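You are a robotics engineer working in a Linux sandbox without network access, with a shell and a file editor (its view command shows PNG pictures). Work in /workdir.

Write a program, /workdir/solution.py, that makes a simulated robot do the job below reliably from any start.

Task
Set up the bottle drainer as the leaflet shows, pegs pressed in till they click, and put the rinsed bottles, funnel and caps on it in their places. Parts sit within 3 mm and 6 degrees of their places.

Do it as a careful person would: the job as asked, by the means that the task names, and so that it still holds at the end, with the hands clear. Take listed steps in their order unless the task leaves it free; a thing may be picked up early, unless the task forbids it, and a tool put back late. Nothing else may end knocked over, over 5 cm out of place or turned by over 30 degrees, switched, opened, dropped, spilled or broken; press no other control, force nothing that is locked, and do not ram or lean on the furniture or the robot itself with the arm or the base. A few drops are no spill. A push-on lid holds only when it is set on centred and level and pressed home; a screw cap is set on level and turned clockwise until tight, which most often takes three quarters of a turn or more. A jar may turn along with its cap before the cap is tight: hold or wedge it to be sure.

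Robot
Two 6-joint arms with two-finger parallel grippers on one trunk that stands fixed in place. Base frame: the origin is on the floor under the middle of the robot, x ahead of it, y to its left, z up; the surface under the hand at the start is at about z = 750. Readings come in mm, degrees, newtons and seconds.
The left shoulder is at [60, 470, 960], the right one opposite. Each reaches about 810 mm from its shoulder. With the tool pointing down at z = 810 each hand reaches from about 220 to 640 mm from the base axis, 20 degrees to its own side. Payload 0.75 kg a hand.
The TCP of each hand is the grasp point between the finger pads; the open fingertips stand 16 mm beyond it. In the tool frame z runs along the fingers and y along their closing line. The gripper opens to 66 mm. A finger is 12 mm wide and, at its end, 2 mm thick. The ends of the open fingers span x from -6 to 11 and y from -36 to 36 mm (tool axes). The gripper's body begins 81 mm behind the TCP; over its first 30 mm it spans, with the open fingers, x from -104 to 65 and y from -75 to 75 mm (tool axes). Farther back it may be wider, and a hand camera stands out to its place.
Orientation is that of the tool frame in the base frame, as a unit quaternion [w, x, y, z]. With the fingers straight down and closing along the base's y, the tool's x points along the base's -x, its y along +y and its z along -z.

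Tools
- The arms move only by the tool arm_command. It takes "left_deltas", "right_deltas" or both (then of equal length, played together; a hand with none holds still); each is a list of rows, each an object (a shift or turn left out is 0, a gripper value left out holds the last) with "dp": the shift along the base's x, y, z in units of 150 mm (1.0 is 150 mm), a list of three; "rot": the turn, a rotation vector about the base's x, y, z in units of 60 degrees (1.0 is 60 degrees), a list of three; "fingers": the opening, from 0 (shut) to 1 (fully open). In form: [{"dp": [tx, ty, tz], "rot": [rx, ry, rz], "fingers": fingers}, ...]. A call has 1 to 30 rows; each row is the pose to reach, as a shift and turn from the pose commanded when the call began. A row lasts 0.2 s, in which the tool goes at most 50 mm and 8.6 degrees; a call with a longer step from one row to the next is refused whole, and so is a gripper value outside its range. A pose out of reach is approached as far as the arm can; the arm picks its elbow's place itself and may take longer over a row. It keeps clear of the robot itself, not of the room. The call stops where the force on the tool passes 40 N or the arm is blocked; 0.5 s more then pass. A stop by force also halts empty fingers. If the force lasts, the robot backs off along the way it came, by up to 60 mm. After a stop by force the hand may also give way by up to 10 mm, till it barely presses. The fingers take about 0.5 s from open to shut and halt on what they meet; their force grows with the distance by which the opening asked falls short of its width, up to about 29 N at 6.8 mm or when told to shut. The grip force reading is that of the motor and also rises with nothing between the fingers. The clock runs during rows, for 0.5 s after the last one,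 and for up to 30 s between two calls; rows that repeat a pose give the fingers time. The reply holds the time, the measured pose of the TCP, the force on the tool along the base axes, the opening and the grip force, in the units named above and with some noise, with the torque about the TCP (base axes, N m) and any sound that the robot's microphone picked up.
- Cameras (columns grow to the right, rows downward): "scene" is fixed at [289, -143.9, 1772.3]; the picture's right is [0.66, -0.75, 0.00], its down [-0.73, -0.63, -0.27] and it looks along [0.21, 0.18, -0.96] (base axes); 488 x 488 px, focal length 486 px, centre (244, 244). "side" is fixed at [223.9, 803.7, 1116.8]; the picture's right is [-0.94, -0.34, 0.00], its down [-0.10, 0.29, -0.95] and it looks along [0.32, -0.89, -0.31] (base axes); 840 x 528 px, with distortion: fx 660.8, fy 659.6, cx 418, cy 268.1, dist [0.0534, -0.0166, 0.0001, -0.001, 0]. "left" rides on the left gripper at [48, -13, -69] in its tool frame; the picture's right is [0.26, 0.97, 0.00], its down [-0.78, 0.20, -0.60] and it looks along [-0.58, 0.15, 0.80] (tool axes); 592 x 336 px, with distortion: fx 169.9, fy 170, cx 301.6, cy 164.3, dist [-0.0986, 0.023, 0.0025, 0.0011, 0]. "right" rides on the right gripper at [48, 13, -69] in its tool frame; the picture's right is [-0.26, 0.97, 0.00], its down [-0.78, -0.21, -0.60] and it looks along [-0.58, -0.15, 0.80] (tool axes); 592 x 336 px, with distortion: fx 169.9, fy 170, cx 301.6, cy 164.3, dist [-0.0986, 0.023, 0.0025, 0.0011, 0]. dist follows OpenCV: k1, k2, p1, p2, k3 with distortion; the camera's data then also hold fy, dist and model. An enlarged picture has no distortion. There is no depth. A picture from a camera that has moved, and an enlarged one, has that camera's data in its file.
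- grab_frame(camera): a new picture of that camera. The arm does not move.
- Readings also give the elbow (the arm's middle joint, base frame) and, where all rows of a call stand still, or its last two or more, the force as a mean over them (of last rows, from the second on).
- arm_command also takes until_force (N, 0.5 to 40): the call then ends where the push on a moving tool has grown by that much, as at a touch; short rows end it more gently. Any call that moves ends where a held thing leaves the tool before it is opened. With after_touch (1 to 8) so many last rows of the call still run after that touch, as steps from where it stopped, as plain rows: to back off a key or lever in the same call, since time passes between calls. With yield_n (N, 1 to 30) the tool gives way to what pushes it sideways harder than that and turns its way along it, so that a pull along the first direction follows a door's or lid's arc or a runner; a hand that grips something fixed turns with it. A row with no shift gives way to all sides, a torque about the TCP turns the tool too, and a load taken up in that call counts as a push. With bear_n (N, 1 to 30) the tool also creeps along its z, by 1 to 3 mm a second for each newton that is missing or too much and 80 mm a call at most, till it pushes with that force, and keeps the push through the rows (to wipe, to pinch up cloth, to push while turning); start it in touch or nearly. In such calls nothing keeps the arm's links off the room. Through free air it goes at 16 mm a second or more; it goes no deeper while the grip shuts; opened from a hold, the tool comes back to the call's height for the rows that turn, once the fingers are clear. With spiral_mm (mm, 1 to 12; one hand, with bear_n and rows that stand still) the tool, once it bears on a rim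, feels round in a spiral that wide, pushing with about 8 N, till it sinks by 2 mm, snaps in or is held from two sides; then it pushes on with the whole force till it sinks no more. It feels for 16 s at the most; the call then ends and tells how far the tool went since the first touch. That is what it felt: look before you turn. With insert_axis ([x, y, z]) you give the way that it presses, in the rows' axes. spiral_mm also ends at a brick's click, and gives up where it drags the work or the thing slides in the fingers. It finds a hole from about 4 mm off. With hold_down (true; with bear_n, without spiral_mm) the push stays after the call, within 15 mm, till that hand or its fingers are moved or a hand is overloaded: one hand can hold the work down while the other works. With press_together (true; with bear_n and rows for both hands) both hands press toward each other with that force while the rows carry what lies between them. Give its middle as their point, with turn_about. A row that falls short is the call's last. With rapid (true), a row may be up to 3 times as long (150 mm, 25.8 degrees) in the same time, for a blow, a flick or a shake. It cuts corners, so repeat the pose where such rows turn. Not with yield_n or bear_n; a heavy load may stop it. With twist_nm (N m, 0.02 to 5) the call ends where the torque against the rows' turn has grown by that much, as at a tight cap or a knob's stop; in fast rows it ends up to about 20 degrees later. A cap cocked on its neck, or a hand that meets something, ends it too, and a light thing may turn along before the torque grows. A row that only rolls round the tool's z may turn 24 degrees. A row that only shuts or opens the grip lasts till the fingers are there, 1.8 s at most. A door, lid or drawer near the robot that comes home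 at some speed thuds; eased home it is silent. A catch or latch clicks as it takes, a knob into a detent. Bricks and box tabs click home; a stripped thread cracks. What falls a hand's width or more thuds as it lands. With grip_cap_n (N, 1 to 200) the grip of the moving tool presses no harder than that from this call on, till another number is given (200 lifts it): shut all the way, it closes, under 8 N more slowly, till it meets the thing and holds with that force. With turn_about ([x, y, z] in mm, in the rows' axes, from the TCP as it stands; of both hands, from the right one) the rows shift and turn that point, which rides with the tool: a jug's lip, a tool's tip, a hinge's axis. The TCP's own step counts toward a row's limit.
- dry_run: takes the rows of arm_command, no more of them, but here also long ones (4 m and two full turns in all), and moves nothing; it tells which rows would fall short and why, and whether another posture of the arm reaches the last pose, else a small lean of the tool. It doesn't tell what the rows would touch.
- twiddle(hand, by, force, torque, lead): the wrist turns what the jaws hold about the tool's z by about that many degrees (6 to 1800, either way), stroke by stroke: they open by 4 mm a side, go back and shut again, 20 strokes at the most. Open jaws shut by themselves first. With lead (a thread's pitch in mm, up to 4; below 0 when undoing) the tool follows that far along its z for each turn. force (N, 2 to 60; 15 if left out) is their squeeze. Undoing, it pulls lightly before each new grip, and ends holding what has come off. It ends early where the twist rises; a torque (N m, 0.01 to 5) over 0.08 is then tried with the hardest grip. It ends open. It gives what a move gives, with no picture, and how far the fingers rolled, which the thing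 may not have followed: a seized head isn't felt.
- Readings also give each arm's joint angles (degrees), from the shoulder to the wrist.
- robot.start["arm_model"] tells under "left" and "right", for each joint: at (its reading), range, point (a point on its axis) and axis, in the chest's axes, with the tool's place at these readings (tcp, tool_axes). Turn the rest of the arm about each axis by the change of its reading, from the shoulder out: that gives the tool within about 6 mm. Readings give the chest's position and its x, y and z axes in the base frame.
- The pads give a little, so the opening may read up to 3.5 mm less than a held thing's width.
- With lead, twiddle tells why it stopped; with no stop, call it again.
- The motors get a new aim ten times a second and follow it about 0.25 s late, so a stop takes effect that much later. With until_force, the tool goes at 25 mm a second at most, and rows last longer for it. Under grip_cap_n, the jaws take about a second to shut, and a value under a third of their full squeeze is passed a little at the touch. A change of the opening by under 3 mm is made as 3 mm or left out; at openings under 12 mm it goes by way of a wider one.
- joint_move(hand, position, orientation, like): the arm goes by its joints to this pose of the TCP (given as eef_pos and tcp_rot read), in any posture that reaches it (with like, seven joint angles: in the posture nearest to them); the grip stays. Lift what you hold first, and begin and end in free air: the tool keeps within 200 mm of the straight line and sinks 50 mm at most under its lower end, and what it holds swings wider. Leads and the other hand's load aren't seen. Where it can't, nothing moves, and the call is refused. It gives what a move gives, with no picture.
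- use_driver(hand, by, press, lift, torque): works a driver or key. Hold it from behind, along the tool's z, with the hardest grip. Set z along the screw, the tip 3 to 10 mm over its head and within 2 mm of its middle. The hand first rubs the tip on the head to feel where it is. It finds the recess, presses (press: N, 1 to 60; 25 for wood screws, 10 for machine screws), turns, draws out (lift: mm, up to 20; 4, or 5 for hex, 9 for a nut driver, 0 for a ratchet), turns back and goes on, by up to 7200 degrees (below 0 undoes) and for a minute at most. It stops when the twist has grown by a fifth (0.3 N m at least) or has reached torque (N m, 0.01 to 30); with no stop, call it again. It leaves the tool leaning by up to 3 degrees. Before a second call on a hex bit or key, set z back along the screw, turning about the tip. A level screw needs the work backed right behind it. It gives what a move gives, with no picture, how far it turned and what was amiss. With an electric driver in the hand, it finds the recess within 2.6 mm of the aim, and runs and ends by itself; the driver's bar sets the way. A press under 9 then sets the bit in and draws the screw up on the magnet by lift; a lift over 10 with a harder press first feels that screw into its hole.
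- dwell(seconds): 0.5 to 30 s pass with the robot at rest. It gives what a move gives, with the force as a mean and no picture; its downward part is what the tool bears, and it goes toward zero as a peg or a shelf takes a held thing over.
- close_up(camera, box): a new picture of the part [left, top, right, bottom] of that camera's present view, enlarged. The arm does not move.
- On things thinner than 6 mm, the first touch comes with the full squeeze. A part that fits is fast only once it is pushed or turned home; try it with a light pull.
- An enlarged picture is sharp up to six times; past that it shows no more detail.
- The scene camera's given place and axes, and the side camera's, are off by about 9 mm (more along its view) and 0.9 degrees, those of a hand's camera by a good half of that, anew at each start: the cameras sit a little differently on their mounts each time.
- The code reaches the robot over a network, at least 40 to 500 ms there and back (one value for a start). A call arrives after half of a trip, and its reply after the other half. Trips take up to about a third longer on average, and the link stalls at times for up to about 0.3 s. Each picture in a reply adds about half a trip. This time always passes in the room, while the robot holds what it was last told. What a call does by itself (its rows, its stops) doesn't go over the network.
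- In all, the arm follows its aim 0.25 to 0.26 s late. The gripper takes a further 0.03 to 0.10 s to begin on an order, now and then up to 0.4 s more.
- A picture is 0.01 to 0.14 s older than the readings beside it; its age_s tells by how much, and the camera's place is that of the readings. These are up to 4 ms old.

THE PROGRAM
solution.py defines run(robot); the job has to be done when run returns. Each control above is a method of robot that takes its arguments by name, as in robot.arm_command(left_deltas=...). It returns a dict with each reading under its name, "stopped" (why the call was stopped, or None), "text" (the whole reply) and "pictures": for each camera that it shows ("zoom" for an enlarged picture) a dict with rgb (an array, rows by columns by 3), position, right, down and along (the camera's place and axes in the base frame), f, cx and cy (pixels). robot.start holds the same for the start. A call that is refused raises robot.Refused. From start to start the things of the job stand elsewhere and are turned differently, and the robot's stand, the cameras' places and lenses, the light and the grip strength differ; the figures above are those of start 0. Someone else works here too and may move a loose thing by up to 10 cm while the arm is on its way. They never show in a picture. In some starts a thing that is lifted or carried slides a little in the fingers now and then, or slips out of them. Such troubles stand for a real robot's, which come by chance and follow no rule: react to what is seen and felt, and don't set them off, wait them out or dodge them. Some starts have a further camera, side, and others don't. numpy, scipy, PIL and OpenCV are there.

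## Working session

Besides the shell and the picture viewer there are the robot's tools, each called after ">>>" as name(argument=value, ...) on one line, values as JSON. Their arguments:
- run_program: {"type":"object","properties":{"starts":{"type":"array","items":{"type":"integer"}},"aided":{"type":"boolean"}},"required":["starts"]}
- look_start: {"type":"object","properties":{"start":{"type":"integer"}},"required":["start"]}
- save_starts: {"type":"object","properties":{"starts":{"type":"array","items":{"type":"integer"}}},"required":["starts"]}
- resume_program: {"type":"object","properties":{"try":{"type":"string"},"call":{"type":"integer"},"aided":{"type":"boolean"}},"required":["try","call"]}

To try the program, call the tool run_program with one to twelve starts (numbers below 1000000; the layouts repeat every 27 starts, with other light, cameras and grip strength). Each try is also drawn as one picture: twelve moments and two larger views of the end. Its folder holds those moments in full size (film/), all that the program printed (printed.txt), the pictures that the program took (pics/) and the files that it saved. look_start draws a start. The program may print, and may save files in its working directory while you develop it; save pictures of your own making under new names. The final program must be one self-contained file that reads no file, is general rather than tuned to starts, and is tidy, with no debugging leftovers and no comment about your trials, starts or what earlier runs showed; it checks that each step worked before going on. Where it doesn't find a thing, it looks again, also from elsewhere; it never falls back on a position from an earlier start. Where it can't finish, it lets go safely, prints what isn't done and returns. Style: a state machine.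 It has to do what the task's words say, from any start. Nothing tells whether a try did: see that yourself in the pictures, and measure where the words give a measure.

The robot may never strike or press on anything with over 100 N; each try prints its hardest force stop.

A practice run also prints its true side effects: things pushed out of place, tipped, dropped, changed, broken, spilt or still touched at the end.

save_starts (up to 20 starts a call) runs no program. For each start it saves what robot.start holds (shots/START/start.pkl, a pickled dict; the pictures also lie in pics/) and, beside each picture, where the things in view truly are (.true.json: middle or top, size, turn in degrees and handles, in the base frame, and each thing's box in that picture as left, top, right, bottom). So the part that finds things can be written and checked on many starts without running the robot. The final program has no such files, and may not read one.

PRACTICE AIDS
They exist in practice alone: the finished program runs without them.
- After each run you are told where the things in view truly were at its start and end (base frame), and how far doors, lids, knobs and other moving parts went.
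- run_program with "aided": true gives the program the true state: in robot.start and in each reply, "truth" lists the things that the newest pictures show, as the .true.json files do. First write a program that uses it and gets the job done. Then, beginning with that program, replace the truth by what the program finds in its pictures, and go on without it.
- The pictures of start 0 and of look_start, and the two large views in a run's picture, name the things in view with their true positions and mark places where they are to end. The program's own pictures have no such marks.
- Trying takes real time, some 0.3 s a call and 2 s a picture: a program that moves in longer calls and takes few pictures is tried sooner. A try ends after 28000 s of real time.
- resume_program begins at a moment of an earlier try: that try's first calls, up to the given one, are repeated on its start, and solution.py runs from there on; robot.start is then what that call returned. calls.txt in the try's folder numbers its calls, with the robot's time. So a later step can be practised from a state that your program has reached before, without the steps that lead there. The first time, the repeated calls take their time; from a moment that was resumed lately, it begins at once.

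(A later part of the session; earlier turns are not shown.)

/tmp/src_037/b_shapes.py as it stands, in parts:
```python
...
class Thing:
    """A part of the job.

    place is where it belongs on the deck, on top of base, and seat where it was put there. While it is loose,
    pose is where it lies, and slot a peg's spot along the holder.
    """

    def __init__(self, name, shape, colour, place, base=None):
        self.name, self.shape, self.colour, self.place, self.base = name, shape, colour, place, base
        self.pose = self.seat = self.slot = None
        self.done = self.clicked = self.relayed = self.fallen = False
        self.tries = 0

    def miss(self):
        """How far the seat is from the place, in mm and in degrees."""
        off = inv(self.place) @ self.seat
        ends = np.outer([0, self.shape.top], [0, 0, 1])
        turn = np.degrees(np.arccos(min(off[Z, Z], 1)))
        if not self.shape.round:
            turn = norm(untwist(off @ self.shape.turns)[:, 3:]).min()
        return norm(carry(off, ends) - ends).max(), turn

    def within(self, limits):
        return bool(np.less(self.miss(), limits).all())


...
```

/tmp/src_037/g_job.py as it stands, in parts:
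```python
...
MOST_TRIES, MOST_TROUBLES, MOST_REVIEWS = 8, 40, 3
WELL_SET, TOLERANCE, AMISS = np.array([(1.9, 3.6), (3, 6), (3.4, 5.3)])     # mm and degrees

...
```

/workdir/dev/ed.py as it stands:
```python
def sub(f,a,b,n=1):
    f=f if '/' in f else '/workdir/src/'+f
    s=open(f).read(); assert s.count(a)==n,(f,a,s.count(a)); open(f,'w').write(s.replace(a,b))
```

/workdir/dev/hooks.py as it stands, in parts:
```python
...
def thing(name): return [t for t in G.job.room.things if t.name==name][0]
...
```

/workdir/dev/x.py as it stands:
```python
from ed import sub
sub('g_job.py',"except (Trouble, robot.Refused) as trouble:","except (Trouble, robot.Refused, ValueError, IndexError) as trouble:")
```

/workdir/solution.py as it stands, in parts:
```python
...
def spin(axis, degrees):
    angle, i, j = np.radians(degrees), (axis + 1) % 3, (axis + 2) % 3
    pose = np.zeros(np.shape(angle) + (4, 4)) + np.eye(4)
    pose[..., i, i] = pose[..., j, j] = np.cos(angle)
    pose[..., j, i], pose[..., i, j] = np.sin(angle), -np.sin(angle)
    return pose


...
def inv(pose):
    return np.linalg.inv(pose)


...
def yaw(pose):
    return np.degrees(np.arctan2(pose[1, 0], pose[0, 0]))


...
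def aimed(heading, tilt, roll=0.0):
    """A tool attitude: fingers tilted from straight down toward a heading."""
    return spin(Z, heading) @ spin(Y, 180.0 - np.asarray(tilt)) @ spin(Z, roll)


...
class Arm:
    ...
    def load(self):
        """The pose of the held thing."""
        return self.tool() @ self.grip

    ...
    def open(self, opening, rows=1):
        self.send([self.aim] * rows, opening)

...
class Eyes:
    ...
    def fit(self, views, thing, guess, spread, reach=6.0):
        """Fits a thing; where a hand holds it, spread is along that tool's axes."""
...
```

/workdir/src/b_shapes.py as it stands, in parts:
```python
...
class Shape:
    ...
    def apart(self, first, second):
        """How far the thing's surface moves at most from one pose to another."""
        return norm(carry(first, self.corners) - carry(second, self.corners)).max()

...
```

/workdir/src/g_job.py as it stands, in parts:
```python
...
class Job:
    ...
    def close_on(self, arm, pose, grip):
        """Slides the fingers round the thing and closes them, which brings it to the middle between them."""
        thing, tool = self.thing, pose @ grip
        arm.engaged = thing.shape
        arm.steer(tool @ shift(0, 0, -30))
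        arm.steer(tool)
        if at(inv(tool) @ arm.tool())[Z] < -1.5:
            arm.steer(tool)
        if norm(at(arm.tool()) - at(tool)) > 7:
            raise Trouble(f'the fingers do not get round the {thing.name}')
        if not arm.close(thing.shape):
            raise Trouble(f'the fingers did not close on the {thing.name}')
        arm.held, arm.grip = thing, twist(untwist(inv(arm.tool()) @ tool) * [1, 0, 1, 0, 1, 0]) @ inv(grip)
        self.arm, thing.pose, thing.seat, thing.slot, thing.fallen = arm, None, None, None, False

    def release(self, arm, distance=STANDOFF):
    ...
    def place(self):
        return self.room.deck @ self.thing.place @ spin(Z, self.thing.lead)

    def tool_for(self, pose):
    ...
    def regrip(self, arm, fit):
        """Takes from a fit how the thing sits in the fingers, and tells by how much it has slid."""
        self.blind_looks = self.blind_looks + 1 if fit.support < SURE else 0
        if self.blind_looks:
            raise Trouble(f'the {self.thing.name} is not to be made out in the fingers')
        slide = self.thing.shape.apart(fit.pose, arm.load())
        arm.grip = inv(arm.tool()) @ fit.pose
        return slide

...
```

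```bash
cd /workdir/dev; export OMP_NUM_THREADS=1 OPENBLAS_NUM_THREADS=1; python - <<'E'
import pickle,numpy as np
R=[r for r in pickle.load(open('/tmp/yawg.pkl','rb')) if not('038' in r[0] and (r[3]=='adjust' or (r[3]=='fetch' and r[2]=='right')))]
seen=set(); D=[]
for r in R:
    first=(r[0],r[1]) not in seen; seen.add((r[0],r[1]))
    if r[3]!='adjust': D.append((first,r[5]-r[4],r[6]))
D=np.array(D)
for g in(0,.35,.5,.65):
  for off in(4.7,5.5):
    for lo in(0,.7):
      e=D[:,2]+np.clip(g*(off*D[:,0]-D[:,1]),lo*(g>0),4.5); print(g,off,lo,len(e),'mean %.2f sd %.2f'%(e.mean(),e.std()),'>3.5',(abs(e)>3.5).sum(),'>4.5',(abs(e)>4.5).sum(),'>5.5',(abs(e)>5.5).sum(),'range',e.min().round(1),e.max().round(1))
E
cp /tmp/src_037/*.py ../src/; python - <<'E'
from ed import sub
sub('b_shapes.py','''    place is where it belongs on the deck, on top of base, and seat where it was put there. While it is loose,
    pose is where it lies, and slot a peg's spot along the holder.
''','''    place is where it belongs on the deck, on top of base, and seat where it was put there. While it is loose,
    pose is where it lies, and slot a peg's spot along the holder. While it is held, twirl is by how much more it
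    seems to have turned in the fingers than is to be expected.
''')
sub('b_shapes.py','''        self.tries = 0

    def miss''','''        self.tries, self.twirl = 0, 0.0

    def miss''')
sub('g_job.py','[(1.9, 3.6), (3, 6), (3.4, 5.3)])     # mm and degrees','''[(1.9, 3.4), (3, 6), (3.4, 4.3)])     # mm and degrees
ROLL = -5.0                                                     # degrees that a lying bottle turns as it is taken''')
sub('g_job.py','''        return self.room.deck @ self.thing.place
''','''        """Where the thing is aimed. A squeezed bottle's turn shows poorly, so its pictures count only by half."""
        lead = np.clip(self.thing.twirl / 2, 0, 4.5) * (self.thing.shape.kind == 'bottle')
        return self.room.deck @ self.thing.place @ spin(Z, lead)
''')
sub('g_job.py','''        self.arm, thing.pose, thing.seat, thing.slot, thing.fallen = arm, None, None, None, False
''','''        thing.twirl = -ROLL if thing.seat is None else 0.0
        self.arm, thing.pose, thing.seat, thing.slot, thing.fallen = arm, None, None, None, False
''')
sub('g_job.py','''        slide = self.thing.shape.apart(fit.pose, arm.load())
''','''        slide = self.thing.shape.apart(fit.pose, arm.load())
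        self.thing.twirl += yaw(inv(arm.load()) @ fit.pose)
''')
E
python build.py; diff /tmp/solution_037.py ../solution.py
```

```text
0 4.7 0 314 mean -1.07 sd 1.64 >3.5 27 >4.5 18 >5.5 4 range -7.1 4.0
0 4.7 0.7 314 mean -1.07 sd 1.64 >3.5 27 >4.5 18 >5.5 4 range -7.1 4.0
0 5.5 0 314 mean -1.07 sd 1.64 >3.5 27 >4.5 18 >5.5 4 range -7.1 4.0
0 5.5 0.7 314 mean -1.07 sd 1.64 >3.5 27 >4.5 18 >5.5 4 range -7.1 4.0
0.35 4.7 0 314 mean -0.49 sd 1.45 >3.5 14 >4.5 4 >5.5 0 range -5.4 5.1
0.35 4.7 0.7 314 mean -0.17 sd 1.49 >3.5 16 >4.5 3 >5.5 0 range -5.4 5.1
0.35 5.5 0 314 mean -0.25 sd 1.46 >3.5 12 >4.5 5 >5.5 0 range -5.4 5.1
0.35 5.5 0.7 314 mean -0.06 sd 1.47 >3.5 14 >4.5 4 >5.5 0 range -5.4 5.1
0.5 4.7 0 314 mean -0.24 sd 1.46 >3.5 12 >4.5 7 >5.5 2 range -4.7 5.9
0.5 4.7 0.7 314 mean 0.03 sd 1.45 >3.5 14 >4.5 6 >5.5 2 range -4.7 5.9
0.5 5.5 0 314 mean 0.10 sd 1.48 >3.5 12 >4.5 8 >5.5 3 range -4.7 6.3
0.5 5.5 0.7 314 mean 0.23 sd 1.46 >3.5 14 >4.5 7 >5.5 3 range -4.7 6.3
0.65 4.7 0 314 mean -0.00 sd 1.51 >3.5 12 >4.5 7 >5.5 5 range -4.6 6.9
0.65 4.7 0.7 314 mean 0.24 sd 1.47 >3.5 14 >4.5 6 >5.5 5 range -4.0 6.9
0.65 5.5 0 314 mean 0.42 sd 1.52 >3.5 12 >4.5 9 >5.5 6 range -4.6 6.9
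0.65 5.5 0.7 314 mean 0.54 sd 1.48 >3.5 14 >4.5 8 >5.5 6 range -4.0 6.9
2106 lines
276c276,277
<     pose is where it lies, and slot a peg's spot along the holder.
---
>     pose is where it lies, and slot a peg's spot along the holder. While it is held, twirl is by how much more it
>     seems to have turned in the fingers than is to be expected.
283c284
<         self.tries = 0
---
>         self.tries, self.twirl = 0, 0.0
1623c1624,1625
< WELL_SET, TOLERANCE, AMISS = np.array([(1.9, 3.6), (3, 6), (3.4, 5.3)])     # mm and degrees
---
> WELL_SET, TOLERANCE, AMISS = np.array([(1.9, 3.4), (3, 6), (3.4, 4.3)])     # mm and degrees
> ROLL = -5.0                                                     # degrees that a lying bottle turns as it is taken
1700a1703
>         thing.twirl = -ROLL if thing.seat is None else 0.0
1710c1713,1715
<         return self.room.deck @ self.thing.place
---
>         """Where the thing is aimed. A squeezed bottle's turn shows poorly, so its pictures count only by half."""
>         lead = np.clip(self.thing.twirl / 2, 0, 4.5) * (self.thing.shape.kind == 'bottle')
>         return self.room.deck @ self.thing.place @ spin(Z, lead)
1725a1731
>         self.thing.twirl += yaw(inv(arm.load()) @ fit.pose)
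```

```bash
cd /workdir/dev; export OMP_NUM_THREADS=1 OPENBLAS_NUM_THREADS=1; timeout 130 python sim.py 4 2>&1 | grep -E "bottle|end|Trace|Error|set up|Not done" | cut -c1-140; awk 'length>120' ../solution.py | wc -l; grep -c "hooks" ../solution.py
```

```text
SIM grasp green bottle [-0.95 -0.08 76.27]
SIM grasp green bottle [  0.74   0.08 106.35]
SIM set green bottle [0.2  0.35 4.48] yaw 2.1 tilt 0.0
SIM grasp pink bottle [ -0.85  -0.24 107.23]
SIM set pink bottle [0.24 0.59 3.83] yaw -177.3 tilt 0.1
SIM grasp purple bottle [-0.58  0.26 58.58]
SIM set purple bottle [-0.05 -0.43  4.39] yaw -177.6 tilt 0.1
SIM grasp orange bottle [-0.67  0.17 71.01]
SIM set orange bottle [ 0.21 -0.22  4.49] yaw -177.5 tilt 0.2
SIM grasp yellow bottle [-0.65 -0.08 36.51]
SIM grasp yellow bottle [ 0.6  -0.03 70.56]
SIM set yellow bottle [-0.23 -0.18  4.01] yaw 2.2 tilt 0.1
The drainer is set up and loaded.
SIM end: time 988 calls 615 cpu 107; unplaced []
0
0
```

```bash
cd /workdir/dev; python - <<'E'
from ed import sub
sub('g_job.py','''so its pictures count only by half."""
        lead = np.clip(self.thing.twirl / 2, 0, 4.5)''','''so its pictures count only in part."""
        lead = np.clip(.4 * self.thing.twirl, 0, 4.5)''')
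sub('g_job.py','''ROLL = -5.0                                                     # degrees that a lying bottle turns as it is taken''',
'''ROLL = -5.0                                                     # a loose bottle's turn against its planned grip''')
E
python build.py; python -m py_compile ../solution.py && echo ok; awk 'length>120' ../solution.py | wc -l; grep -c "hooks\|pickle" ../solution.py; cp ../solution.py /tmp/solution_039.py; ls -l --time-style=full-iso ../runs/038_*/printed.txt ../runs/038_*/solution.py ../runs/037_*/printed.txt ../runs/037_start200/solution.py | awk '{print $7,$9}'
```

```text
2106 lines
ok
0
0
12:37:56.134777214 ../runs/037_start200/printed.txt
11:53:11.519743383 ../runs/037_start200/solution.py
12:37:19.770775680 ../runs/037_start201/printed.txt
12:44:12.552991853 ../runs/037_start202/printed.txt
12:38:24.047245853 ../runs/037_start203/printed.txt
12:33:13.746765303 ../runs/037_start204/printed.txt
12:32:36.930763751 ../runs/037_start205/printed.txt
12:35:15.014770418 ../runs/037_start206/printed.txt
12:33:43.110766542 ../runs/037_start207/printed.txt
12:38:06.030777631 ../runs/037_start208/printed.txt
12:41:07.978785306 ../runs/037_start209/printed.txt
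12:30:01.095684614 ../runs/037_start210/printed.txt
12:34:08.679218020 ../runs/037_start211/printed.txt
13:29:34.368816076 ../runs/038_start100/printed.txt
12:52:48.672525191 ../runs/038_start100/solution.py
13:28:27.058331012 ../runs/038_start123/printed.txt
12:52:48.477038991 ../runs/038_start123/solution.py
13:30:44.571823719 ../runs/038_start152/printed.txt
12:52:48.269390002 ../runs/038_start152/solution.py
13:26:28.213511208 ../runs/038_start211/printed.txt
12:52:47.779510262 ../runs/038_start211/solution.py
```

>>> run_program(starts=[212,213,214,215,216,217,218,219,220,221,222,223], aided=false)

```text
start 212: the program ran to its end; ended at 1148 s after 855 calls; force stops 0; side effects: none; picture: runs/039_start212/film.png
truly, at the start (base frame, mm): bottle drainer middle [401.0, -101.0, 762.0], turned -90.0 degrees; cap rail middle [339.0, -390.0, 768.0], turned -91.0 degrees; rinsed pink bottle middle [462.0, 252.0, 771.0], turned -90.0 degrees; rinsed cap middle [275.0, -293.0, 763.0], turned -91.0 degrees; rinsed green bottle middle [462.0, 177.0, 771.0], turned -90.0 degrees; rinsed cap middle [274.0, -341.0, 763.0], turned -91.0 degrees; rinsed orange bottle middle [307.0, 177.0, 769.0], turned -90.0 degrees; rinsed cap middle [290.0, -416.0, 763.0], turned -180.0 degrees; rinsed purple bottle middle [307.0, 102.0, 769.0], turned -90.0 degrees; rinsed cap middle [257.0, -244.0, 759.0], turned 103.0 degrees; rinsed yellow bottle middle [307.0, 252.0, 769.0], turned -90.0 degrees; rinsed cap middle [272.0, -485.0, 763.0], turned -91.0 degrees; small funnel middle [470.0, 103.0, 787.0], turned -90.0 degrees; long peg middle [403.0, -291.0, 830.0], turned -91.0 degrees; long peg middle [402.0, -331.0, 830.0], turned -91.0 degrees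; long peg middle [402.0, -371.0, 830.0], turned -91.0 degrees
truly, at the end (base frame, mm): bottle drainer middle [401.0, -101.0, 762.0], turned -90.0 degrees; cap rail middle [332.0, -101.0, 776.0], turned 90.0 degrees; rinsed pink bottle middle [458.0, -19.0, 845.0], turned 90.0 degrees; rinsed cap middle [331.0, -58.0, 787.0], turned 13.0 degrees; rinsed green bottle middle [458.0, -182.0, 845.0], turned -90.0 degrees; rinsed cap middle [330.0, -101.0, 787.0], turned 134.0 degrees; rinsed orange bottle middle [392.0, -19.0, 826.0], turned 89.0 degrees; rinsed cap middle [330.0, -144.0, 787.0], turned -46.0 degrees; rinsed purple bottle middle [392.0, -102.0, 827.0], turned -88.0 degrees; rinsed cap middle [330.0, -12.0, 787.0], turned -170.0 degrees; rinsed yellow bottle middle [392.0, -183.0, 826.0], turned -89.0 degrees; rinsed cap middle [330.0, -189.0, 787.0], turned 75.0 degrees; small funnel middle [458.0, -102.0, 803.0], turned -118.0 degrees; long peg middle [459.0, -19.0, 830.0], turned 61.0 degrees; long peg middle [459.0, -101.0, 830.0], turned 60.0 degrees; long peg middle [459.0, -183.0, 830.0], turned 43.0 degrees
The drainer is set up and loaded.

start 213: the program ran to its end; ended at 1113 s after 647 calls; force stops 0; side effects: none; picture: runs/039_start213/film.png
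truly, at the start (base frame, mm): bottle drainer middle [439.0, -110.0, 762.0], turned -89.0 degrees; cap rail middle [380.0, -404.0, 768.0], turned -90.0 degrees; rinsed pink bottle middle [522.0, 264.0, 771.0], turned -92.0 degrees; rinsed cap middle [314.0, -309.0, 763.0], turned -90.0 degrees; rinsed green bottle middle [518.0, 189.0, 771.0], turned -92.0 degrees; rinsed cap middle [512.0, -375.0, 759.0], turned 109.0 degrees; rinsed orange bottle middle [363.0, 196.0, 769.0], turned -92.0 degrees; rinsed cap middle [511.0, -298.0, 759.0], turned 64.0 degrees; rinsed purple bottle middle [360.0, 121.0, 769.0], turned -92.0 degrees; rinsed cap middle [305.0, -239.0, 759.0], turned -90.0 degrees; rinsed yellow bottle middle [367.0, 271.0, 769.0], turned -92.0 degrees; rinsed cap middle [315.0, -501.0, 763.0], turned -90.0 degrees; small funnel middle [523.0, 115.0, 787.0], turned -92.0 degrees; long peg middle [442.0, -304.0, 830.0], turned -90.0 degrees; long peg middle [442.0, -344.0, 830.0], turned -90.0 degrees; long peg middle [442.0, -384.0, 830.0], turned -90.0 degrees
truly, at the end (base frame, mm): bottle drainer middle [439.0, -110.0, 762.0], turned -90.0 degrees; cap rail middle [369.0, -110.0, 776.0], turned 90.0 degrees; rinsed pink bottle middle [495.0, -28.0, 845.0], turned 90.0 degrees; rinsed cap middle [369.0, -111.0, 787.0], turned 149.0 degrees; rinsed green bottle middle [496.0, -191.0, 845.0], turned -89.0 degrees; rinsed cap middle [369.0, -153.0, 787.0], turned 127.0 degrees; rinsed orange bottle middle [429.0, -28.0, 826.0], turned 90.0 degrees; rinsed cap middle [369.0, -67.0, 787.0], turned 84.0 degrees; rinsed purple bottle middle [430.0, -110.0, 827.0], turned -89.0 degrees; rinsed cap middle [369.0, -23.0, 787.0], turned -61.0 degrees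; rinsed yellow bottle middle [431.0, -192.0, 827.0], turned -89.0 degrees; rinsed cap middle [370.0, -197.0, 787.0], turned 75.0 degrees; small funnel middle [495.0, -109.0, 803.0], turned 116.0 degrees; long peg middle [495.0, -28.0, 830.0], turned -44.0 degrees; long peg middle [496.0, -109.0, 830.0], turned 74.0 degrees; long peg middle [497.0, -192.0, 830.0], turned 59.0 degrees
fetch: the orange bottle is not where it was
The drainer is set up and loaded.

start 214: the program ran to its end; ended at 1113 s after 650 calls; force stops 0; side effects: none; picture: runs/039_start214/film.png
truly, at the start (base frame, mm): bottle drainer middle [454.0, -85.0, 762.0], turned -89.0 degrees; cap rail middle [382.0, -401.0, 768.0], turned -88.0 degrees; rinsed pink bottle middle [516.0, 270.0, 771.0], turned -89.0 degrees; rinsed cap middle [313.0, -307.0, 763.0], turned -88.0 degrees; rinsed green bottle middle [518.0, 195.0, 771.0], turned -89.0 degrees; rinsed cap middle [279.0, -236.0, 759.0], turned 163.0 degrees; rinsed orange bottle middle [363.0, 192.0, 769.0], turned -89.0 degrees; rinsed cap middle [324.0, -361.0, 763.0], turned -20.0 degrees; rinsed purple bottle middle [364.0, 117.0, 769.0], turned -89.0 degrees; rinsed cap middle [306.0, -446.0, 763.0], turned -175.0 degrees; rinsed yellow bottle middle [361.0, 267.0, 769.0], turned -89.0 degrees; rinsed cap middle [319.0, -499.0, 763.0], turned -88.0 degrees; small funnel middle [526.0, 121.0, 787.0], turned -89.0 degrees; long peg middle [441.0, -299.0, 830.0], turned -88.0 degrees; long peg middle [442.0, -339.0, 830.0], turned -88.0 degrees; long peg middle [443.0, -379.0, 830.0], turned -88.0 degrees
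truly, at the end (base frame, mm): bottle drainer middle [454.0, -85.0, 762.0], turned -89.0 degrees; cap rail middle [385.0, -86.0, 776.0], turned 91.0 degrees; rinsed pink bottle middle [510.0, -3.0, 845.0], turned 91.0 degrees; rinsed cap middle [383.0, -43.0, 787.0], turned 34.0 degrees; rinsed green bottle middle [512.0, -166.0, 845.0], turned -89.0 degrees; rinsed cap middle [384.0, 2.0, 787.0], turned -150.0 degrees; rinsed orange bottle middle [445.0, -3.0, 826.0], turned 90.0 degrees; rinsed cap middle [384.0, -87.0, 787.0], turned -139.0 degrees; rinsed purple bottle middle [446.0, -85.0, 827.0], turned -90.0 degrees; rinsed cap middle [384.0, -131.0, 787.0], turned -39.0 degrees; rinsed yellow bottle middle [447.0, -167.0, 827.0], turned -90.0 degrees; rinsed cap middle [386.0, -175.0, 787.0], turned 78.0 degrees; small funnel middle [512.0, -83.0, 803.0], turned 110.0 degrees; long peg middle [511.0, -2.0, 830.0], turned 30.0 degrees; long peg middle [512.0, -84.0, 830.0], turned 59.0 degrees; long peg middle [514.0, -166.0, 830.0], turned -30.0 degrees
The drainer is set up and loaded.

start 215: the program ran to its end; ended at 1111 s after 748 calls; force stops 0; side effects: none; picture: runs/039_start215/film.png
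truly, at the start (base frame, mm): bottle drainer middle [486.0, -107.0, 762.0], turned -87.0 degrees; cap rail middle [448.0, -390.0, 768.0], turned -90.0 degrees; rinsed pink bottle middle [559.0, 255.0, 771.0], turned -93.0 degrees; rinsed cap middle [561.0, -408.0, 759.0], turned -67.0 degrees; rinsed green bottle middle [554.0, 180.0, 771.0], turned -93.0 degrees; rinsed cap middle [373.0, -299.0, 763.0], turned 26.0 degrees; rinsed orange bottle middle [400.0, 189.0, 769.0], turned -93.0 degrees; rinsed cap middle [560.0, -288.0, 759.0], turned 137.0 degrees; rinsed purple bottle middle [396.0, 114.0, 769.0], turned -93.0 degrees; rinsed cap middle [382.0, -438.0, 763.0], turned -90.0 degrees; rinsed yellow bottle middle [404.0, 264.0, 769.0], turned -93.0 degrees; rinsed cap middle [382.0, -486.0, 763.0], turned -90.0 degrees; small funnel middle [558.0, 106.0, 787.0], turned -93.0 degrees; long peg middle [510.0, -290.0, 830.0], turned -90.0 degrees; long peg middle [510.0, -330.0, 830.0], turned -90.0 degrees; long peg middle [510.0, -370.0, 830.0], turned -90.0 degrees
truly, at the end (base frame, mm): bottle drainer middle [486.0, -107.0, 762.0], turned -87.0 degrees; cap rail middle [415.0, -111.0, 776.0], turned -87.0 degrees; rinsed pink bottle middle [539.0, -22.0, 844.0], turned -85.0 degrees; rinsed cap middle [415.0, -112.0, 787.0], turned -49.0 degrees; rinsed green bottle middle [548.0, -185.0, 844.0], turned -88.0 degrees; rinsed cap middle [413.0, -67.0, 787.0], turned -120.0 degrees; rinsed orange bottle middle [473.0, -26.0, 826.0], turned -86.0 degrees; rinsed cap middle [411.0, -24.0, 787.0], turned 141.0 degrees; rinsed purple bottle middle [478.0, -107.0, 827.0], turned -87.0 degrees; rinsed cap middle [419.0, -155.0, 787.0], turned -178.0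 degrees; rinsed yellow bottle middle [482.0, -189.0, 827.0], turned -86.0 degrees; rinsed cap middle [421.0, -199.0, 787.0], turned -162.0 degrees; small funnel middle [544.0, -104.0, 803.0], turned 12.0 degrees; long peg middle [539.0, -22.0, 830.0], turned -26.0 degrees; long peg middle [544.0, -104.0, 830.0], turned 33.0 degrees; long peg middle [548.0, -186.0, 830.0], turned 49.0 degrees
The drainer is set up and loaded.

start 216: the program ran to its end; ended at 1087 s after 716 calls; force stops 0; side effects: none; picture: runs/039_start216/film.png
truly, at the start (base frame, mm): bottle drainer middle [557.0, 4.0, 762.0], turned -94.0 degrees; cap rail middle [478.0, -284.0, 768.0], turned -86.0 degrees; rinsed pink bottle middle [613.0, 357.0, 771.0], turned -89.0 degrees; rinsed cap middle [420.0, -185.0, 763.0], turned -108.0 degrees; rinsed green bottle middle [613.0, 282.0, 771.0], turned -89.0 degrees; rinsed cap middle [401.0, -259.0, 763.0], turned -147.0 degrees; rinsed orange bottle middle [458.0, 281.0, 769.0], turned -89.0 degrees; rinsed cap middle [609.0, -331.0, 759.0], turned -34.0 degrees; rinsed purple bottle middle [459.0, 206.0, 769.0], turned -89.0 degrees; rinsed cap middle [415.0, -336.0, 763.0], turned -86.0 degrees; rinsed yellow bottle middle [458.0, 356.0, 769.0], turned -89.0 degrees; rinsed cap middle [419.0, -384.0, 763.0], turned -86.0 degrees; small funnel middle [622.0, 209.0, 787.0], turned -89.0 degrees; long peg middle [532.0, -179.0, 830.0], turned -86.0 degrees; long peg middle [535.0, -219.0, 830.0], turned -86.0 degrees; long peg middle [538.0, -259.0, 830.0], turned -86.0 degrees
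truly, at the end (base frame, mm): bottle drainer middle [523.0, 3.0, 762.0], turned -95.0 degrees; cap rail middle [453.0, 8.0, 776.0], turned -95.0 degrees; rinsed pink bottle middle [588.0, 78.0, 844.0], turned 85.0 degrees; rinsed cap middle [461.0, 94.0, 787.0], turned -171.0 degrees; rinsed green bottle middle [574.0, -84.0, 844.0], turned -97.0 degrees; rinsed cap middle [457.0, 52.0, 787.0], turned 117.0 degrees; rinsed orange bottle middle [523.0, 86.0, 827.0], turned 86.0 degrees; rinsed cap middle [454.0, 7.0, 787.0], turned -4.0 degrees; rinsed purple bottle middle [515.0, 4.0, 827.0], turned 83.0 degrees; rinsed cap middle [448.0, -36.0, 787.0], turned 178.0 degrees; rinsed yellow bottle middle [508.0, -77.0, 826.0], turned -95.0 degrees; rinsed cap middle [445.0, -79.0, 787.0], turned -167.0 degrees; small funnel middle [581.0, -2.0, 803.0], turned -110.0 degrees; long peg middle [588.0, 79.0, 830.0], turned 86.0 degrees; long peg middle [581.0, -3.0, 830.0], turned 19.0 degrees; long peg middle [574.0, -84.0, 830.0], turned -50.0 degrees
press: the right long peg did not snap in
The drainer is set up and loaded.

start 217: the program ran to its end; ended at 1099 s after 648 calls; force stops 0; side effects: none; picture: runs/039_start217/film.png
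truly, at the start (base frame, mm): bottle drainer middle [413.0, 5.0, 762.0], turned -96.0 degrees; cap rail middle [348.0, -290.0, 768.0], turned -90.0 degrees; rinsed pink bottle middle [449.0, 357.0, 771.0], turned -89.0 degrees; rinsed cap middle [282.0, -194.0, 763.0], turned -90.0 degrees; rinsed green bottle middle [449.0, 282.0, 771.0], turned -89.0 degrees; rinsed cap middle [270.0, -267.0, 763.0], turned 16.0 degrees; rinsed orange bottle middle [294.0, 281.0, 769.0], turned -89.0 degrees; rinsed cap middle [279.0, -340.0, 763.0], turned -165.0 degrees; rinsed purple bottle middle [295.0, 206.0, 769.0], turned -89.0 degrees; rinsed cap middle [458.0, -274.0, 759.0], turned -76.0 degrees; rinsed yellow bottle middle [294.0, 356.0, 769.0], turned -89.0 degrees; rinsed cap middle [282.0, -386.0, 763.0], turned -90.0 degrees; small funnel middle [457.0, 208.0, 787.0], turned -89.0 degrees; long peg middle [410.0, -190.0, 830.0], turned -90.0 degrees; long peg middle [410.0, -230.0, 830.0], turned -90.0 degrees; long peg middle [410.0, -270.0, 830.0], turned -90.0 degrees
truly, at the end (base frame, mm): bottle drainer middle [413.0, 6.0, 762.0], turned -96.0 degrees; cap rail middle [344.0, 12.0, 776.0], turned -96.0 degrees; rinsed pink bottle middle [479.0, 82.0, 845.0], turned 85.0 degrees; rinsed cap middle [353.0, 98.0, 787.0], turned 150.0 degrees; rinsed green bottle middle [462.0, -83.0, 845.0], turned -95.0 degrees; rinsed cap middle [348.0, 55.0, 787.0], turned -139.0 degrees; rinsed orange bottle middle [414.0, 87.0, 827.0], turned 84.0 degrees; rinsed cap middle [340.0, -31.0, 787.0], turned -66.0 degrees; rinsed purple bottle middle [405.0, 6.0, 827.0], turned 83.0 degrees; rinsed cap middle [343.0, 12.0, 787.0], turned -51.0 degrees; rinsed yellow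 bottle middle [396.0, -76.0, 827.0], turned -96.0 degrees; rinsed cap middle [335.0, -75.0, 787.0], turned 52.0 degrees; small funnel middle [470.0, -2.0, 803.0], turned -121.0 degrees; long peg middle [479.0, 81.0, 830.0], turned -21.0 degrees; long peg middle [471.0, 0.0, 830.0], turned -50.0 degrees; long peg middle [463.0, -82.0, 830.0], turned -51.0 degrees
The drainer is set up and loaded.

start 218: the program ran to its end; ended at 1256 s after 781 calls; force stops 0; side effects: none; picture: runs/039_start218/film.png
truly, at the start (base frame, mm): bottle drainer middle [395.0, 50.0, 762.0], turned -90.0 degrees; cap rail middle [343.0, -246.0, 768.0], turned -93.0 degrees; rinsed pink bottle middle [446.0, 424.0, 771.0], turned -87.0 degrees; rinsed cap middle [282.0, -147.0, 763.0], turned -93.0 degrees; rinsed green bottle middle [450.0, 349.0, 771.0], turned -87.0 degrees; rinsed cap middle [280.0, -195.0, 763.0], turned -93.0 degrees; rinsed orange bottle middle [295.0, 341.0, 769.0], turned -87.0 degrees; rinsed cap middle [278.0, -243.0, 763.0], turned -93.0 degrees; rinsed purple bottle middle [299.0, 267.0, 769.0], turned -87.0 degrees; rinsed cap middle [275.0, -291.0, 763.0], turned -93.0 degrees; rinsed yellow bottle middle [291.0, 416.0, 769.0], turned -87.0 degrees; rinsed cap middle [273.0, -339.0, 763.0], turned -93.0 degrees; small funnel middle [461.0, 276.0, 787.0], turned -87.0 degrees; long peg middle [410.0, -149.0, 830.0], turned -93.0 degrees; long peg middle [408.0, -189.0, 830.0], turned -93.0 degrees; long peg middle [406.0, -229.0, 830.0], turned -93.0 degrees
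truly, at the end (base frame, mm): bottle drainer middle [395.0, 51.0, 762.0], turned -91.0 degrees; cap rail middle [325.0, 52.0, 776.0], turned -90.0 degrees; rinsed pink bottle middle [454.0, 133.0, 844.0], turned 90.0 degrees; rinsed cap middle [326.0, 139.0, 787.0], turned -3.0 degrees; rinsed green bottle middle [452.0, -31.0, 845.0], turned 89.0 degrees; rinsed cap middle [326.0, 96.0, 787.0], turned -35.0 degrees; rinsed orange bottle middle [388.0, 133.0, 827.0], turned 93.0 degrees; rinsed cap middle [326.0, 51.0, 787.0], turned -18.0 degrees; rinsed purple bottle middle [387.0, 52.0, 826.0], turned -91.0 degrees; rinsed cap middle [324.0, 7.0, 787.0], turned -33.0 degrees; rinsed yellow bottle middle [386.0, -31.0, 826.0], turned -90.0 degrees; rinsed cap middle [325.0, -36.0, 787.0], turned 25.0 degrees; small funnel middle [453.0, 52.0, 803.0], turned 3.0 degrees; long peg middle [454.0, 133.0, 830.0], turned 15.0 degrees; long peg middle [453.0, 51.0, 830.0], turned 32.0 degrees; long peg middle [452.0, -31.0, 830.0], turned -58.0 degrees
press: the left long peg did not snap in
press: the left short peg did not snap in
set_down: the cap 1 is not to be made out in the fingers
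The drainer is set up and loaded.

start 219: the program ran to its end; ended at 973 s after 682 calls; force stops 0; side effects: none; picture: runs/039_start219/film.png
truly, at the start (base frame, mm): bottle drainer middle [447.0, -89.0, 762.0], turned -87.0 degrees; cap rail middle [397.0, -392.0, 768.0], turned -90.0 degrees; rinsed pink bottle middle [509.0, 261.0, 771.0], turned -91.0 degrees; rinsed cap middle [508.0, -346.0, 759.0], turned 63.0 degrees; rinsed green bottle middle [508.0, 186.0, 771.0], turned -91.0 degrees; rinsed cap middle [331.0, -344.0, 763.0], turned -90.0 degrees; rinsed orange bottle middle [353.0, 190.0, 769.0], turned -91.0 degrees; rinsed cap middle [331.0, -392.0, 763.0], turned -90.0 degrees; rinsed purple bottle middle [351.0, 115.0, 769.0], turned -91.0 degrees; rinsed cap middle [284.0, -239.0, 759.0], turned 44.0 degrees; rinsed yellow bottle middle [354.0, 265.0, 769.0], turned -91.0 degrees; rinsed cap middle [331.0, -488.0, 763.0], turned -90.0 degrees; small funnel middle [514.0, 113.0, 787.0], turned -91.0 degrees; long peg middle [459.0, -292.0, 830.0], turned -90.0 degrees; long peg middle [459.0, -332.0, 830.0], turned -90.0 degrees; long peg middle [459.0, -372.0, 830.0], turned -90.0 degrees
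truly, at the end (base frame, mm): bottle drainer middle [447.0, -89.0, 762.0], turned -87.0 degrees; cap rail middle [378.0, -92.0, 776.0], turned 93.0 degrees; rinsed pink bottle middle [500.0, -3.0, 845.0], turned 93.0 degrees; rinsed cap middle [377.0, -95.0, 787.0], turned 97.0 degrees; rinsed green bottle middle [509.0, -167.0, 845.0], turned -86.0 degrees; rinsed cap middle [374.0, -50.0, 787.0], turned -13.0 degrees; rinsed orange bottle middle [434.0, -8.0, 827.0], turned 93.0 degrees; rinsed cap middle [380.0, -138.0, 787.0], turned 153.0 degrees; rinsed purple bottle middle [439.0, -89.0, 827.0], turned -87.0 degrees; rinsed cap middle [372.0, -5.0, 787.0], turned 92.0 degrees; rinsed yellow bottle middle [443.0, -171.0, 826.0], turned -87.0 degrees; rinsed cap middle [382.0, -181.0, 787.0], turned -162.0 degrees; small funnel middle [504.0, -87.0, 803.0], turned -16.0 degrees; long peg middle [500.0, -4.0, 831.0], turned 33.0 degrees; long peg middle [505.0, -87.0, 830.0], turned 47.0 degrees; long peg middle [510.0, -167.0, 830.0], turned 61.0 degrees
The drainer is set up and loaded.

start 220: the program ran to its end; ended at 943 s after 692 calls; force stops 0; side effects: none; picture: runs/039_start220/film.png
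truly, at the start (base frame, mm): bottle drainer middle [470.0, -36.0, 762.0], turned -92.0 degrees; cap rail middle [372.0, -349.0, 768.0], turned -92.0 degrees; rinsed pink bottle middle [515.0, 315.0, 771.0], turned -94.0 degrees; rinsed cap middle [309.0, -251.0, 763.0], turned -92.0 degrees; rinsed green bottle middle [509.0, 240.0, 771.0], turned -94.0 degrees; rinsed cap middle [307.0, -299.0, 763.0], turned -92.0 degrees; rinsed orange bottle middle [355.0, 252.0, 769.0], turned -94.0 degrees; rinsed cap middle [292.0, -193.0, 759.0], turned 143.0 degrees; rinsed purple bottle middle [349.0, 177.0, 769.0], turned -94.0 degrees; rinsed cap middle [308.0, -355.0, 763.0], turned -129.0 degrees; rinsed yellow bottle middle [361.0, 327.0, 769.0], turned -94.0 degrees; rinsed cap middle [302.0, -442.0, 763.0], turned -92.0 degrees; small funnel middle [511.0, 166.0, 787.0], turned -94.0 degrees; long peg middle [437.0, -251.0, 830.0], turned -92.0 degrees; long peg middle [436.0, -291.0, 830.0], turned -92.0 degrees; long peg middle [434.0, -331.0, 830.0], turned -92.0 degrees
truly, at the end (base frame, mm): bottle drainer middle [470.0, -36.0, 762.0], turned -92.0 degrees; cap rail middle [400.0, -34.0, 776.0], turned -92.0 degrees; rinsed pink bottle middle [530.0, 44.0, 844.0], turned 89.0 degrees; rinsed cap middle [403.0, 11.0, 787.0], turned 26.0 degrees; rinsed green bottle middle [525.0, -119.0, 845.0], turned -91.0 degrees; rinsed cap middle [399.0, -35.0, 787.0], turned 26.0 degrees; rinsed orange bottle middle [463.0, 47.0, 827.0], turned 89.0 degrees; rinsed cap middle [403.0, 55.0, 787.0], turned -115.0 degrees; rinsed purple bottle middle [461.0, -35.0, 827.0], turned 88.0 degrees; rinsed cap middle [399.0, -78.0, 787.0], turned -12.0 degrees; rinsed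 yellow bottle middle [459.0, -117.0, 827.0], turned -91.0 degrees; rinsed cap middle [397.0, -121.0, 787.0], turned 71.0 degrees; small funnel middle [528.0, -37.0, 803.0], turned -22.0 degrees; long peg middle [530.0, 44.0, 830.0], turned 29.0 degrees; long peg middle [528.0, -37.0, 830.0], turned 28.0 degrees; long peg middle [525.0, -120.0, 830.0], turned -47.0 degrees
press: the left short peg did not snap in
The drainer is set up and loaded.

start 221: the program ran to its end; ended at 1282 s after 757 calls; force stops 0; side effects: none; picture: runs/039_start221/film.png
truly, at the start (base frame, mm): bottle drainer middle [399.0, 46.0, 762.0], turned -92.0 degrees; cap rail middle [339.0, -243.0, 768.0], turned -93.0 degrees; rinsed pink bottle middle [449.0, 413.0, 771.0], turned -87.0 degrees; rinsed cap middle [252.0, -135.0, 763.0], turned -116.0 degrees; rinsed green bottle middle [453.0, 339.0, 771.0], turned -87.0 degrees; rinsed cap middle [276.0, -191.0, 763.0], turned -93.0 degrees; rinsed orange bottle middle [298.0, 330.0, 769.0], turned -87.0 degrees; rinsed cap middle [257.0, -236.0, 763.0], turned -87.0 degrees; rinsed purple bottle middle [303.0, 255.0, 769.0], turned -87.0 degrees; rinsed cap middle [271.0, -287.0, 763.0], turned -93.0 degrees; rinsed yellow bottle middle [294.0, 405.0, 769.0], turned -87.0 degrees; rinsed cap middle [268.0, -335.0, 763.0], turned -93.0 degrees; small funnel middle [465.0, 265.0, 787.0], turned -87.0 degrees; long peg middle [406.0, -146.0, 830.0], turned -93.0 degrees; long peg middle [404.0, -186.0, 830.0], turned -93.0 degrees; long peg middle [402.0, -226.0, 830.0], turned -93.0 degrees
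truly, at the end (base frame, mm): bottle drainer middle [400.0, 46.0, 762.0], turned -92.0 degrees; cap rail middle [331.0, 50.0, 776.0], turned -92.0 degrees; rinsed pink bottle middle [461.0, 125.0, 845.0], turned 88.0 degrees; rinsed cap middle [334.0, 138.0, 787.0], turned 179.0 degrees; rinsed green bottle middle [455.0, -38.0, 845.0], turned 88.0 degrees; rinsed cap middle [333.0, 92.0, 787.0], turned 114.0 degrees; rinsed orange bottle middle [395.0, 128.0, 827.0], turned 90.0 degrees; rinsed cap middle [330.0, 48.0, 787.0], turned 160.0 degrees; rinsed purple bottle middle [391.0, 47.0, 827.0], turned 87.0 degrees; rinsed cap middle [329.0, 5.0, 787.0], turned 24.0 degrees; rinsed yellow bottle middle [389.0, -36.0, 827.0], turned -93.0 degrees; rinsed cap middle [328.0, -38.0, 787.0], turned 40.0 degrees; small funnel middle [457.0, 43.0, 803.0], turned 5.0 degrees; long peg middle [461.0, 126.0, 830.0], turned 15.0 degrees; long peg middle [458.0, 44.0, 830.0], turned 29.0 degrees; long peg middle [456.0, -37.0, 831.0], turned -59.0 degrees
press: the right long peg did not snap in
fetch: the cap 1 is not where it was
The drainer is set up and loaded.

start 222: the program ran to its end; ended at 1008 s after 668 calls; force stops 0; side effects: none; picture: runs/039_start222/film.png
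truly, at the start (base frame, mm): bottle drainer middle [508.0, -140.0, 762.0], turned -94.0 degrees; cap rail middle [452.0, -440.0, 768.0], turned -88.0 degrees; rinsed pink bottle middle [564.0, 214.0, 771.0], turned -91.0 degrees; rinsed cap middle [383.0, -346.0, 763.0], turned -88.0 degrees; rinsed green bottle middle [563.0, 139.0, 771.0], turned -91.0 degrees; rinsed cap middle [559.0, -340.0, 759.0], turned -151.0 degrees; rinsed orange bottle middle [408.0, 141.0, 769.0], turned -91.0 degrees; rinsed cap middle [386.0, -442.0, 763.0], turned -88.0 degrees; rinsed purple bottle middle [407.0, 66.0, 769.0], turned -91.0 degrees; rinsed cap middle [388.0, -490.0, 763.0], turned -88.0 degrees; rinsed yellow bottle middle [409.0, 216.0, 769.0], turned -91.0 degrees; rinsed cap middle [390.0, -538.0, 763.0], turned -88.0 degrees; small funnel middle [569.0, 65.0, 787.0], turned -91.0 degrees; long peg middle [511.0, -338.0, 830.0], turned -88.0 degrees; long peg middle [512.0, -378.0, 830.0], turned -88.0 degrees; long peg middle [514.0, -418.0, 830.0], turned -88.0 degrees
truly, at the end (base frame, mm): bottle drainer middle [508.0, -140.0, 762.0], turned -94.0 degrees; cap rail middle [439.0, -135.0, 776.0], turned 86.0 degrees; rinsed pink bottle middle [572.0, -62.0, 845.0], turned -94.0 degrees; rinsed cap middle [442.0, -90.0, 787.0], turned 123.0 degrees; rinsed green bottle middle [560.0, -226.0, 845.0], turned -95.0 degrees; rinsed cap middle [445.0, -48.0, 787.0], turned -157.0 degrees; rinsed orange bottle middle [507.0, -57.0, 827.0], turned -93.0 degrees; rinsed cap middle [439.0, -134.0, 787.0], turned 165.0 degrees; rinsed purple bottle middle [500.0, -138.0, 827.0], turned -93.0 degrees; rinsed cap middle [436.0, -179.0, 787.0], turned -168.0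 degrees; rinsed yellow bottle middle [495.0, -221.0, 827.0], turned -95.0 degrees; rinsed cap middle [432.0, -223.0, 787.0], turned -154.0 degrees; small funnel middle [565.0, -144.0, 803.0], turned 20.0 degrees; long peg middle [572.0, -62.0, 830.0], turned 28.0 degrees; long peg middle [566.0, -144.0, 830.0], turned 54.0 degrees; long peg middle [560.0, -226.0, 830.0], turned 54.0 degrees
The drainer is set up and loaded.

start 223: the program ran to its end; ended at 958 s after 703 calls; force stops 0; side effects: none; picture: runs/039_start223/film.png
truly, at the start (base frame, mm): bottle drainer middle [417.0, 41.0, 762.0], turned -91.0 degrees; cap rail middle [350.0, -253.0, 768.0], turned -91.0 degrees; rinsed pink bottle middle [462.0, 394.0, 771.0], turned -90.0 degrees; rinsed cap middle [285.0, -156.0, 763.0], turned -91.0 degrees; rinsed green bottle middle [462.0, 319.0, 771.0], turned -90.0 degrees; rinsed cap middle [284.0, -204.0, 763.0], turned -91.0 degrees; rinsed orange bottle middle [307.0, 319.0, 769.0], turned -90.0 degrees; rinsed cap middle [284.0, -252.0, 763.0], turned -91.0 degrees; rinsed purple bottle middle [307.0, 244.0, 769.0], turned -90.0 degrees; rinsed cap middle [460.0, -297.0, 759.0], turned 22.0 degrees; rinsed yellow bottle middle [307.0, 394.0, 769.0], turned -90.0 degrees; rinsed cap middle [282.0, -348.0, 763.0], turned -91.0 degrees; small funnel middle [470.0, 246.0, 787.0], turned -90.0 degrees; long peg middle [413.0, -154.0, 830.0], turned -91.0 degrees; long peg middle [413.0, -194.0, 830.0], turned -91.0 degrees; long peg middle [412.0, -234.0, 830.0], turned -91.0 degrees
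truly, at the end (base frame, mm): bottle drainer middle [417.0, 42.0, 762.0], turned -91.0 degrees; cap rail middle [348.0, 44.0, 776.0], turned -91.0 degrees; rinsed pink bottle middle [477.0, 123.0, 845.0], turned 90.0 degrees; rinsed cap middle [348.0, 132.0, 787.0], turned -2.0 degrees; rinsed green bottle middle [474.0, -41.0, 845.0], turned 89.0 degrees; rinsed cap middle [349.0, 87.0, 787.0], turned -35.0 degrees; rinsed orange bottle middle [411.0, 124.0, 826.0], turned 88.0 degrees; rinsed cap middle [347.0, 44.0, 787.0], turned 117.0 degrees; rinsed purple bottle middle [408.0, 42.0, 827.0], turned -91.0 degrees; rinsed cap middle [347.0, -1.0, 787.0], turned 36.0 degrees; rinsed yellow bottle middle [408.0, -40.0, 826.0], turned -91.0 degrees; rinsed cap middle [346.0, -44.0, 787.0], turned 43.0 degrees; small funnel middle [474.0, 41.0, 803.0], turned -1.0 degrees; long peg middle [477.0, 123.0, 830.0], turned 15.0 degrees; long peg middle [475.0, 40.0, 830.0], turned 30.0 degrees; long peg middle [474.0, -41.0, 830.0], turned -58.0 degrees
press: the right long peg did not snap in
The drainer is set up and loaded.
```

```bash
cd /workdir/dev; cat > e039.txt <<'E'
212|401 -101 -90|332 -101 776 90|458 -19 845 90|458 -182 845 -90|392 -19 826 89|392 -102 827 -88|392 -183 826 -89|458 -102 803|331 -58 330 -101 330 -144 330 -12 330 -189|459 -19 459 -101 459 -183
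213|439 -110 -90|369 -110 776 90|495 -28 845 90|496 -191 845 -89|429 -28 826 90|430 -110 827 -89|431 -192 827 -89|495 -109 803|369 -111 369 -153 369 -67 369 -23 370 -197|495 -28 496 -109 497 -192
214|454 -85 -89|385 -86 776 91|510 -3 845 91|512 -166 845 -89|445 -3 826 90|446 -85 827 -90|447 -167 827 -90|512 -83 803|383 -43 384 2 384 -87 384 -131 386 -175|511 -2 512 -84 514 -166
215|486 -107 -87|415 -111 776 -87|539 -22 844 -85|548 -185 844 -88|473 -26 826 -86|478 -107 827 -87|482 -189 827 -86|544 -104 803|415 -112 413 -67 411 -24 419 -155 421 -199|539 -22 544 -104 548 -186
216|523 3 -95|453 8 776 -95|588 78 844 85|574 -84 844 -97|523 86 827 86|515 4 827 83|508 -77 826 -95|581 -2 803|461 94 457 52 454 7 448 -36 445 -79|588 79 581 -3 574 -84
217|413 6 -96|344 12 776 -96|479 82 845 85|462 -83 845 -95|414 87 827 84|405 6 827 83|396 -76 827 -96|470 -2 803|353 98 348 55 340 -31 343 12 335 -75|479 81 471 0 463 -82
218|395 51 -91|325 52 776 -90|454 133 844 90|452 -31 845 89|388 133 827 93|387 52 826 -91|386 -31 826 -90|453 52 803|326 139 326 96 326 51 324 7 325 -36|454 133 453 51 452 -31
219|447 -89 -87|378 -92 776 93|500 -3 845 93|509 -167 845 -86|434 -8 827 93|439 -89 827 -87|443 -171 826 -87|504 -87 803|377 -95 374 -50 380 -138 372 -5 382 -181|500 -4 505 -87 510 -167
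220|470 -36 -92|400 -34 776 -92|530 44 844 89|525 -119 845 -91|463 47 827 89|461 -35 827 88|459 -117 827 -91|528 -37 803|403 11 399 -35 403 55 399 -78 397 -121|530 44 528 -37 525 -120
221|400 46 -92|331 50 776 -92|461 125 845 88|455 -38 845 88|395 128 827 90|391 47 827 87|389 -36 827 -93|457 43 803|334 138 333 92 330 48 329 5 328 -38|461 126 458 44 456 -37
222|508 -140 -94|439 -135 776 86|572 -62 845 -94|560 -226 845 -95|507 -57 827 -93|500 -138 827 -93|495 -221 827 -95|565 -144 803|442 -90 445 -48 439 -134 436 -179 432 -223|572 -62 566 -144 560 -226
223|417 42 -91|348 44 776 -91|477 123 845 90|474 -41 845 89|411 124 826 88|408 42 827 -91|408 -40 826 -91|474 41 803|348 132 349 87 347 44 347 -1 346 -44|477 123 475 40 474 -41
E
python ends.py e039.txt; cmp ../solution.py ../runs/039_start212/solution.py && echo "solution.py = the tried one"; grep -nE "open\(|pickle|truth|import " ../solution.py; grep -h . ../runs/039_*/printed.txt | sort | uniq -c
```

```text
212 rai 0.9/-0 pin 1.2/-0 gre 1.6/-0 ora 1.2/-1 pur 1.6/+2 yel 1.2/+1 fun 1.5/+0 caps [1.5 1.  1.1 1.5 1.1] pegs [0.1 0.1 0.1] WORST 1.6 mm 2.0 deg
213 rai 0.5/-0 pin 1.4/-0 gre 1.3/+1 ora 1.3/-0 pur 0.8/+1 yel 0.5/+1 fun 1.8/+0 caps [1.1 0.9 0.8 1.3 1.6] pegs [1.3 0.9 0.4] WORST 1.8 mm 0.7 deg
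214 rai 0.8/+0 pin 1.4/+0 gre 1.7/+0 ora 0.5/-1 pur 0.6/-1 yel 0.8/-1 fun 1.0/+0 caps [1.3 0.9 0.9 1.3 0.9] pegs [0.2 0.2 0.4] WORST 1.7 mm 1.0 deg
215 rai 0.9/-0 pin 0.6/+2 gre 1.0/-1 ora 0.7/+1 pur 0.7/-0 yel 0.7/+1 fun 0.3/+0 caps [1.1 0.5 1.5 0.8 0.5] pegs [0.3 0.3 0.2] WORST 1.5 mm 1.9 deg
216 rai 0.7/-0 pin 1.4/-0 gre 0.6/-2 ora 1.4/+1 pur 0.8/-2 yel 1.5/-0 fun 0.4/+0 caps [2.4 0.5 1.8 1.7 0.7] pegs [0.3 0.6 0.3] WORST 2.4 mm 2.0 deg
217 rai 0.9/-0 pin 0.8/+1 gre 1.5/+1 ora 1.3/-0 pur 0.7/-1 yel 1.4/-0 fun 2.1/+0 caps [2.4 1.5 0.9 0.9 0.4] pegs [0.5 0.2 0.5] WORST 2.4 mm 1.2 deg
218 rai 0.1/+1 pin 0.7/+1 gre 0.7/-0 ora 0.6/+4 pur 0.8/-0 yel 0.6/+1 fun 1.4/+0 caps [1.1 0.5 1.5 1.2 1.1] pegs [0.4 0.4 0.4] WORST 1.5 mm 3.7 deg
219 rai 1.0/-0 pin 1.2/-0 gre 1.0/+1 ora 1.0/-0 pur 0.6/-0 yel 0.8/-0 fun 1.6/+0 caps [0.5 1.5 2.3 1.4 0.4] pegs [0.6 1.2 0.9] WORST 2.3 mm 0.9 deg
220 rai 0.2/-0 pin 0.7/+1 gre 0.9/+1 ora 1.7/+1 pur 1.2/-0 yel 0.9/+1 fun 0.8/+0 caps [0.9 1.9 1.5 0.5 0.7] pegs [0.5 0.8 0.4] WORST 1.9 mm 0.8 deg
221 rai 1.4/+0 pin 1.3/+0 gre 0.7/+0 ora 0.8/+2 pur 1.4/-1 yel 0.9/-1 fun 1.8/+0 caps [1.4 1.4 0.9 0.3 1.4] pegs [0.2 0.3 1. ] WORST 1.8 mm 2.0 deg
222 rai 0.7/+0 pin 0.6/+0 gre 0.6/-1 ora 1.3/+1 pur 1.5/+1 yel 0.8/-1 fun 1.0/+0 caps [0.9 1.2 1.2 0.8 0.3] pegs [0.3 0.1 0.2] WORST 1.5 mm 1.1 deg
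223 rai 0.9/+0 pin 0.5/+1 gre 0.7/+0 ora 0.5/-1 pur 1.4/+0 yel 0.7/+0 fun 1.2/+0 caps [1.2 0.9 0.6 0.8 0.8] pegs [0.2 0.9 0.5] WORST 1.4 mm 1.2 deg
solution.py = the tried one
5:import copy
6:from collections import namedtuple
8:import cv2
9:import numpy as np
10:from scipy.optimize import least_squares
11:from scipy.spatial.distance import cdist
12:from scipy.spatial.transform import Rotation
862:    def open(self, opening, rows=1):
1708:        arm.open(max(arm.opening, loose(arm.engaged)), rows=2)
     12 The drainer is set up and loaded.
      1 fetch: the cap 1 is not where it was
      1 fetch: the orange bottle is not where it was
      1 press: the left long peg did not snap in
      2 press: the left short peg did not snap in
      3 press: the right long peg did not snap in
      1 set_down: the cap 1 is not to be made out in the fingers
```

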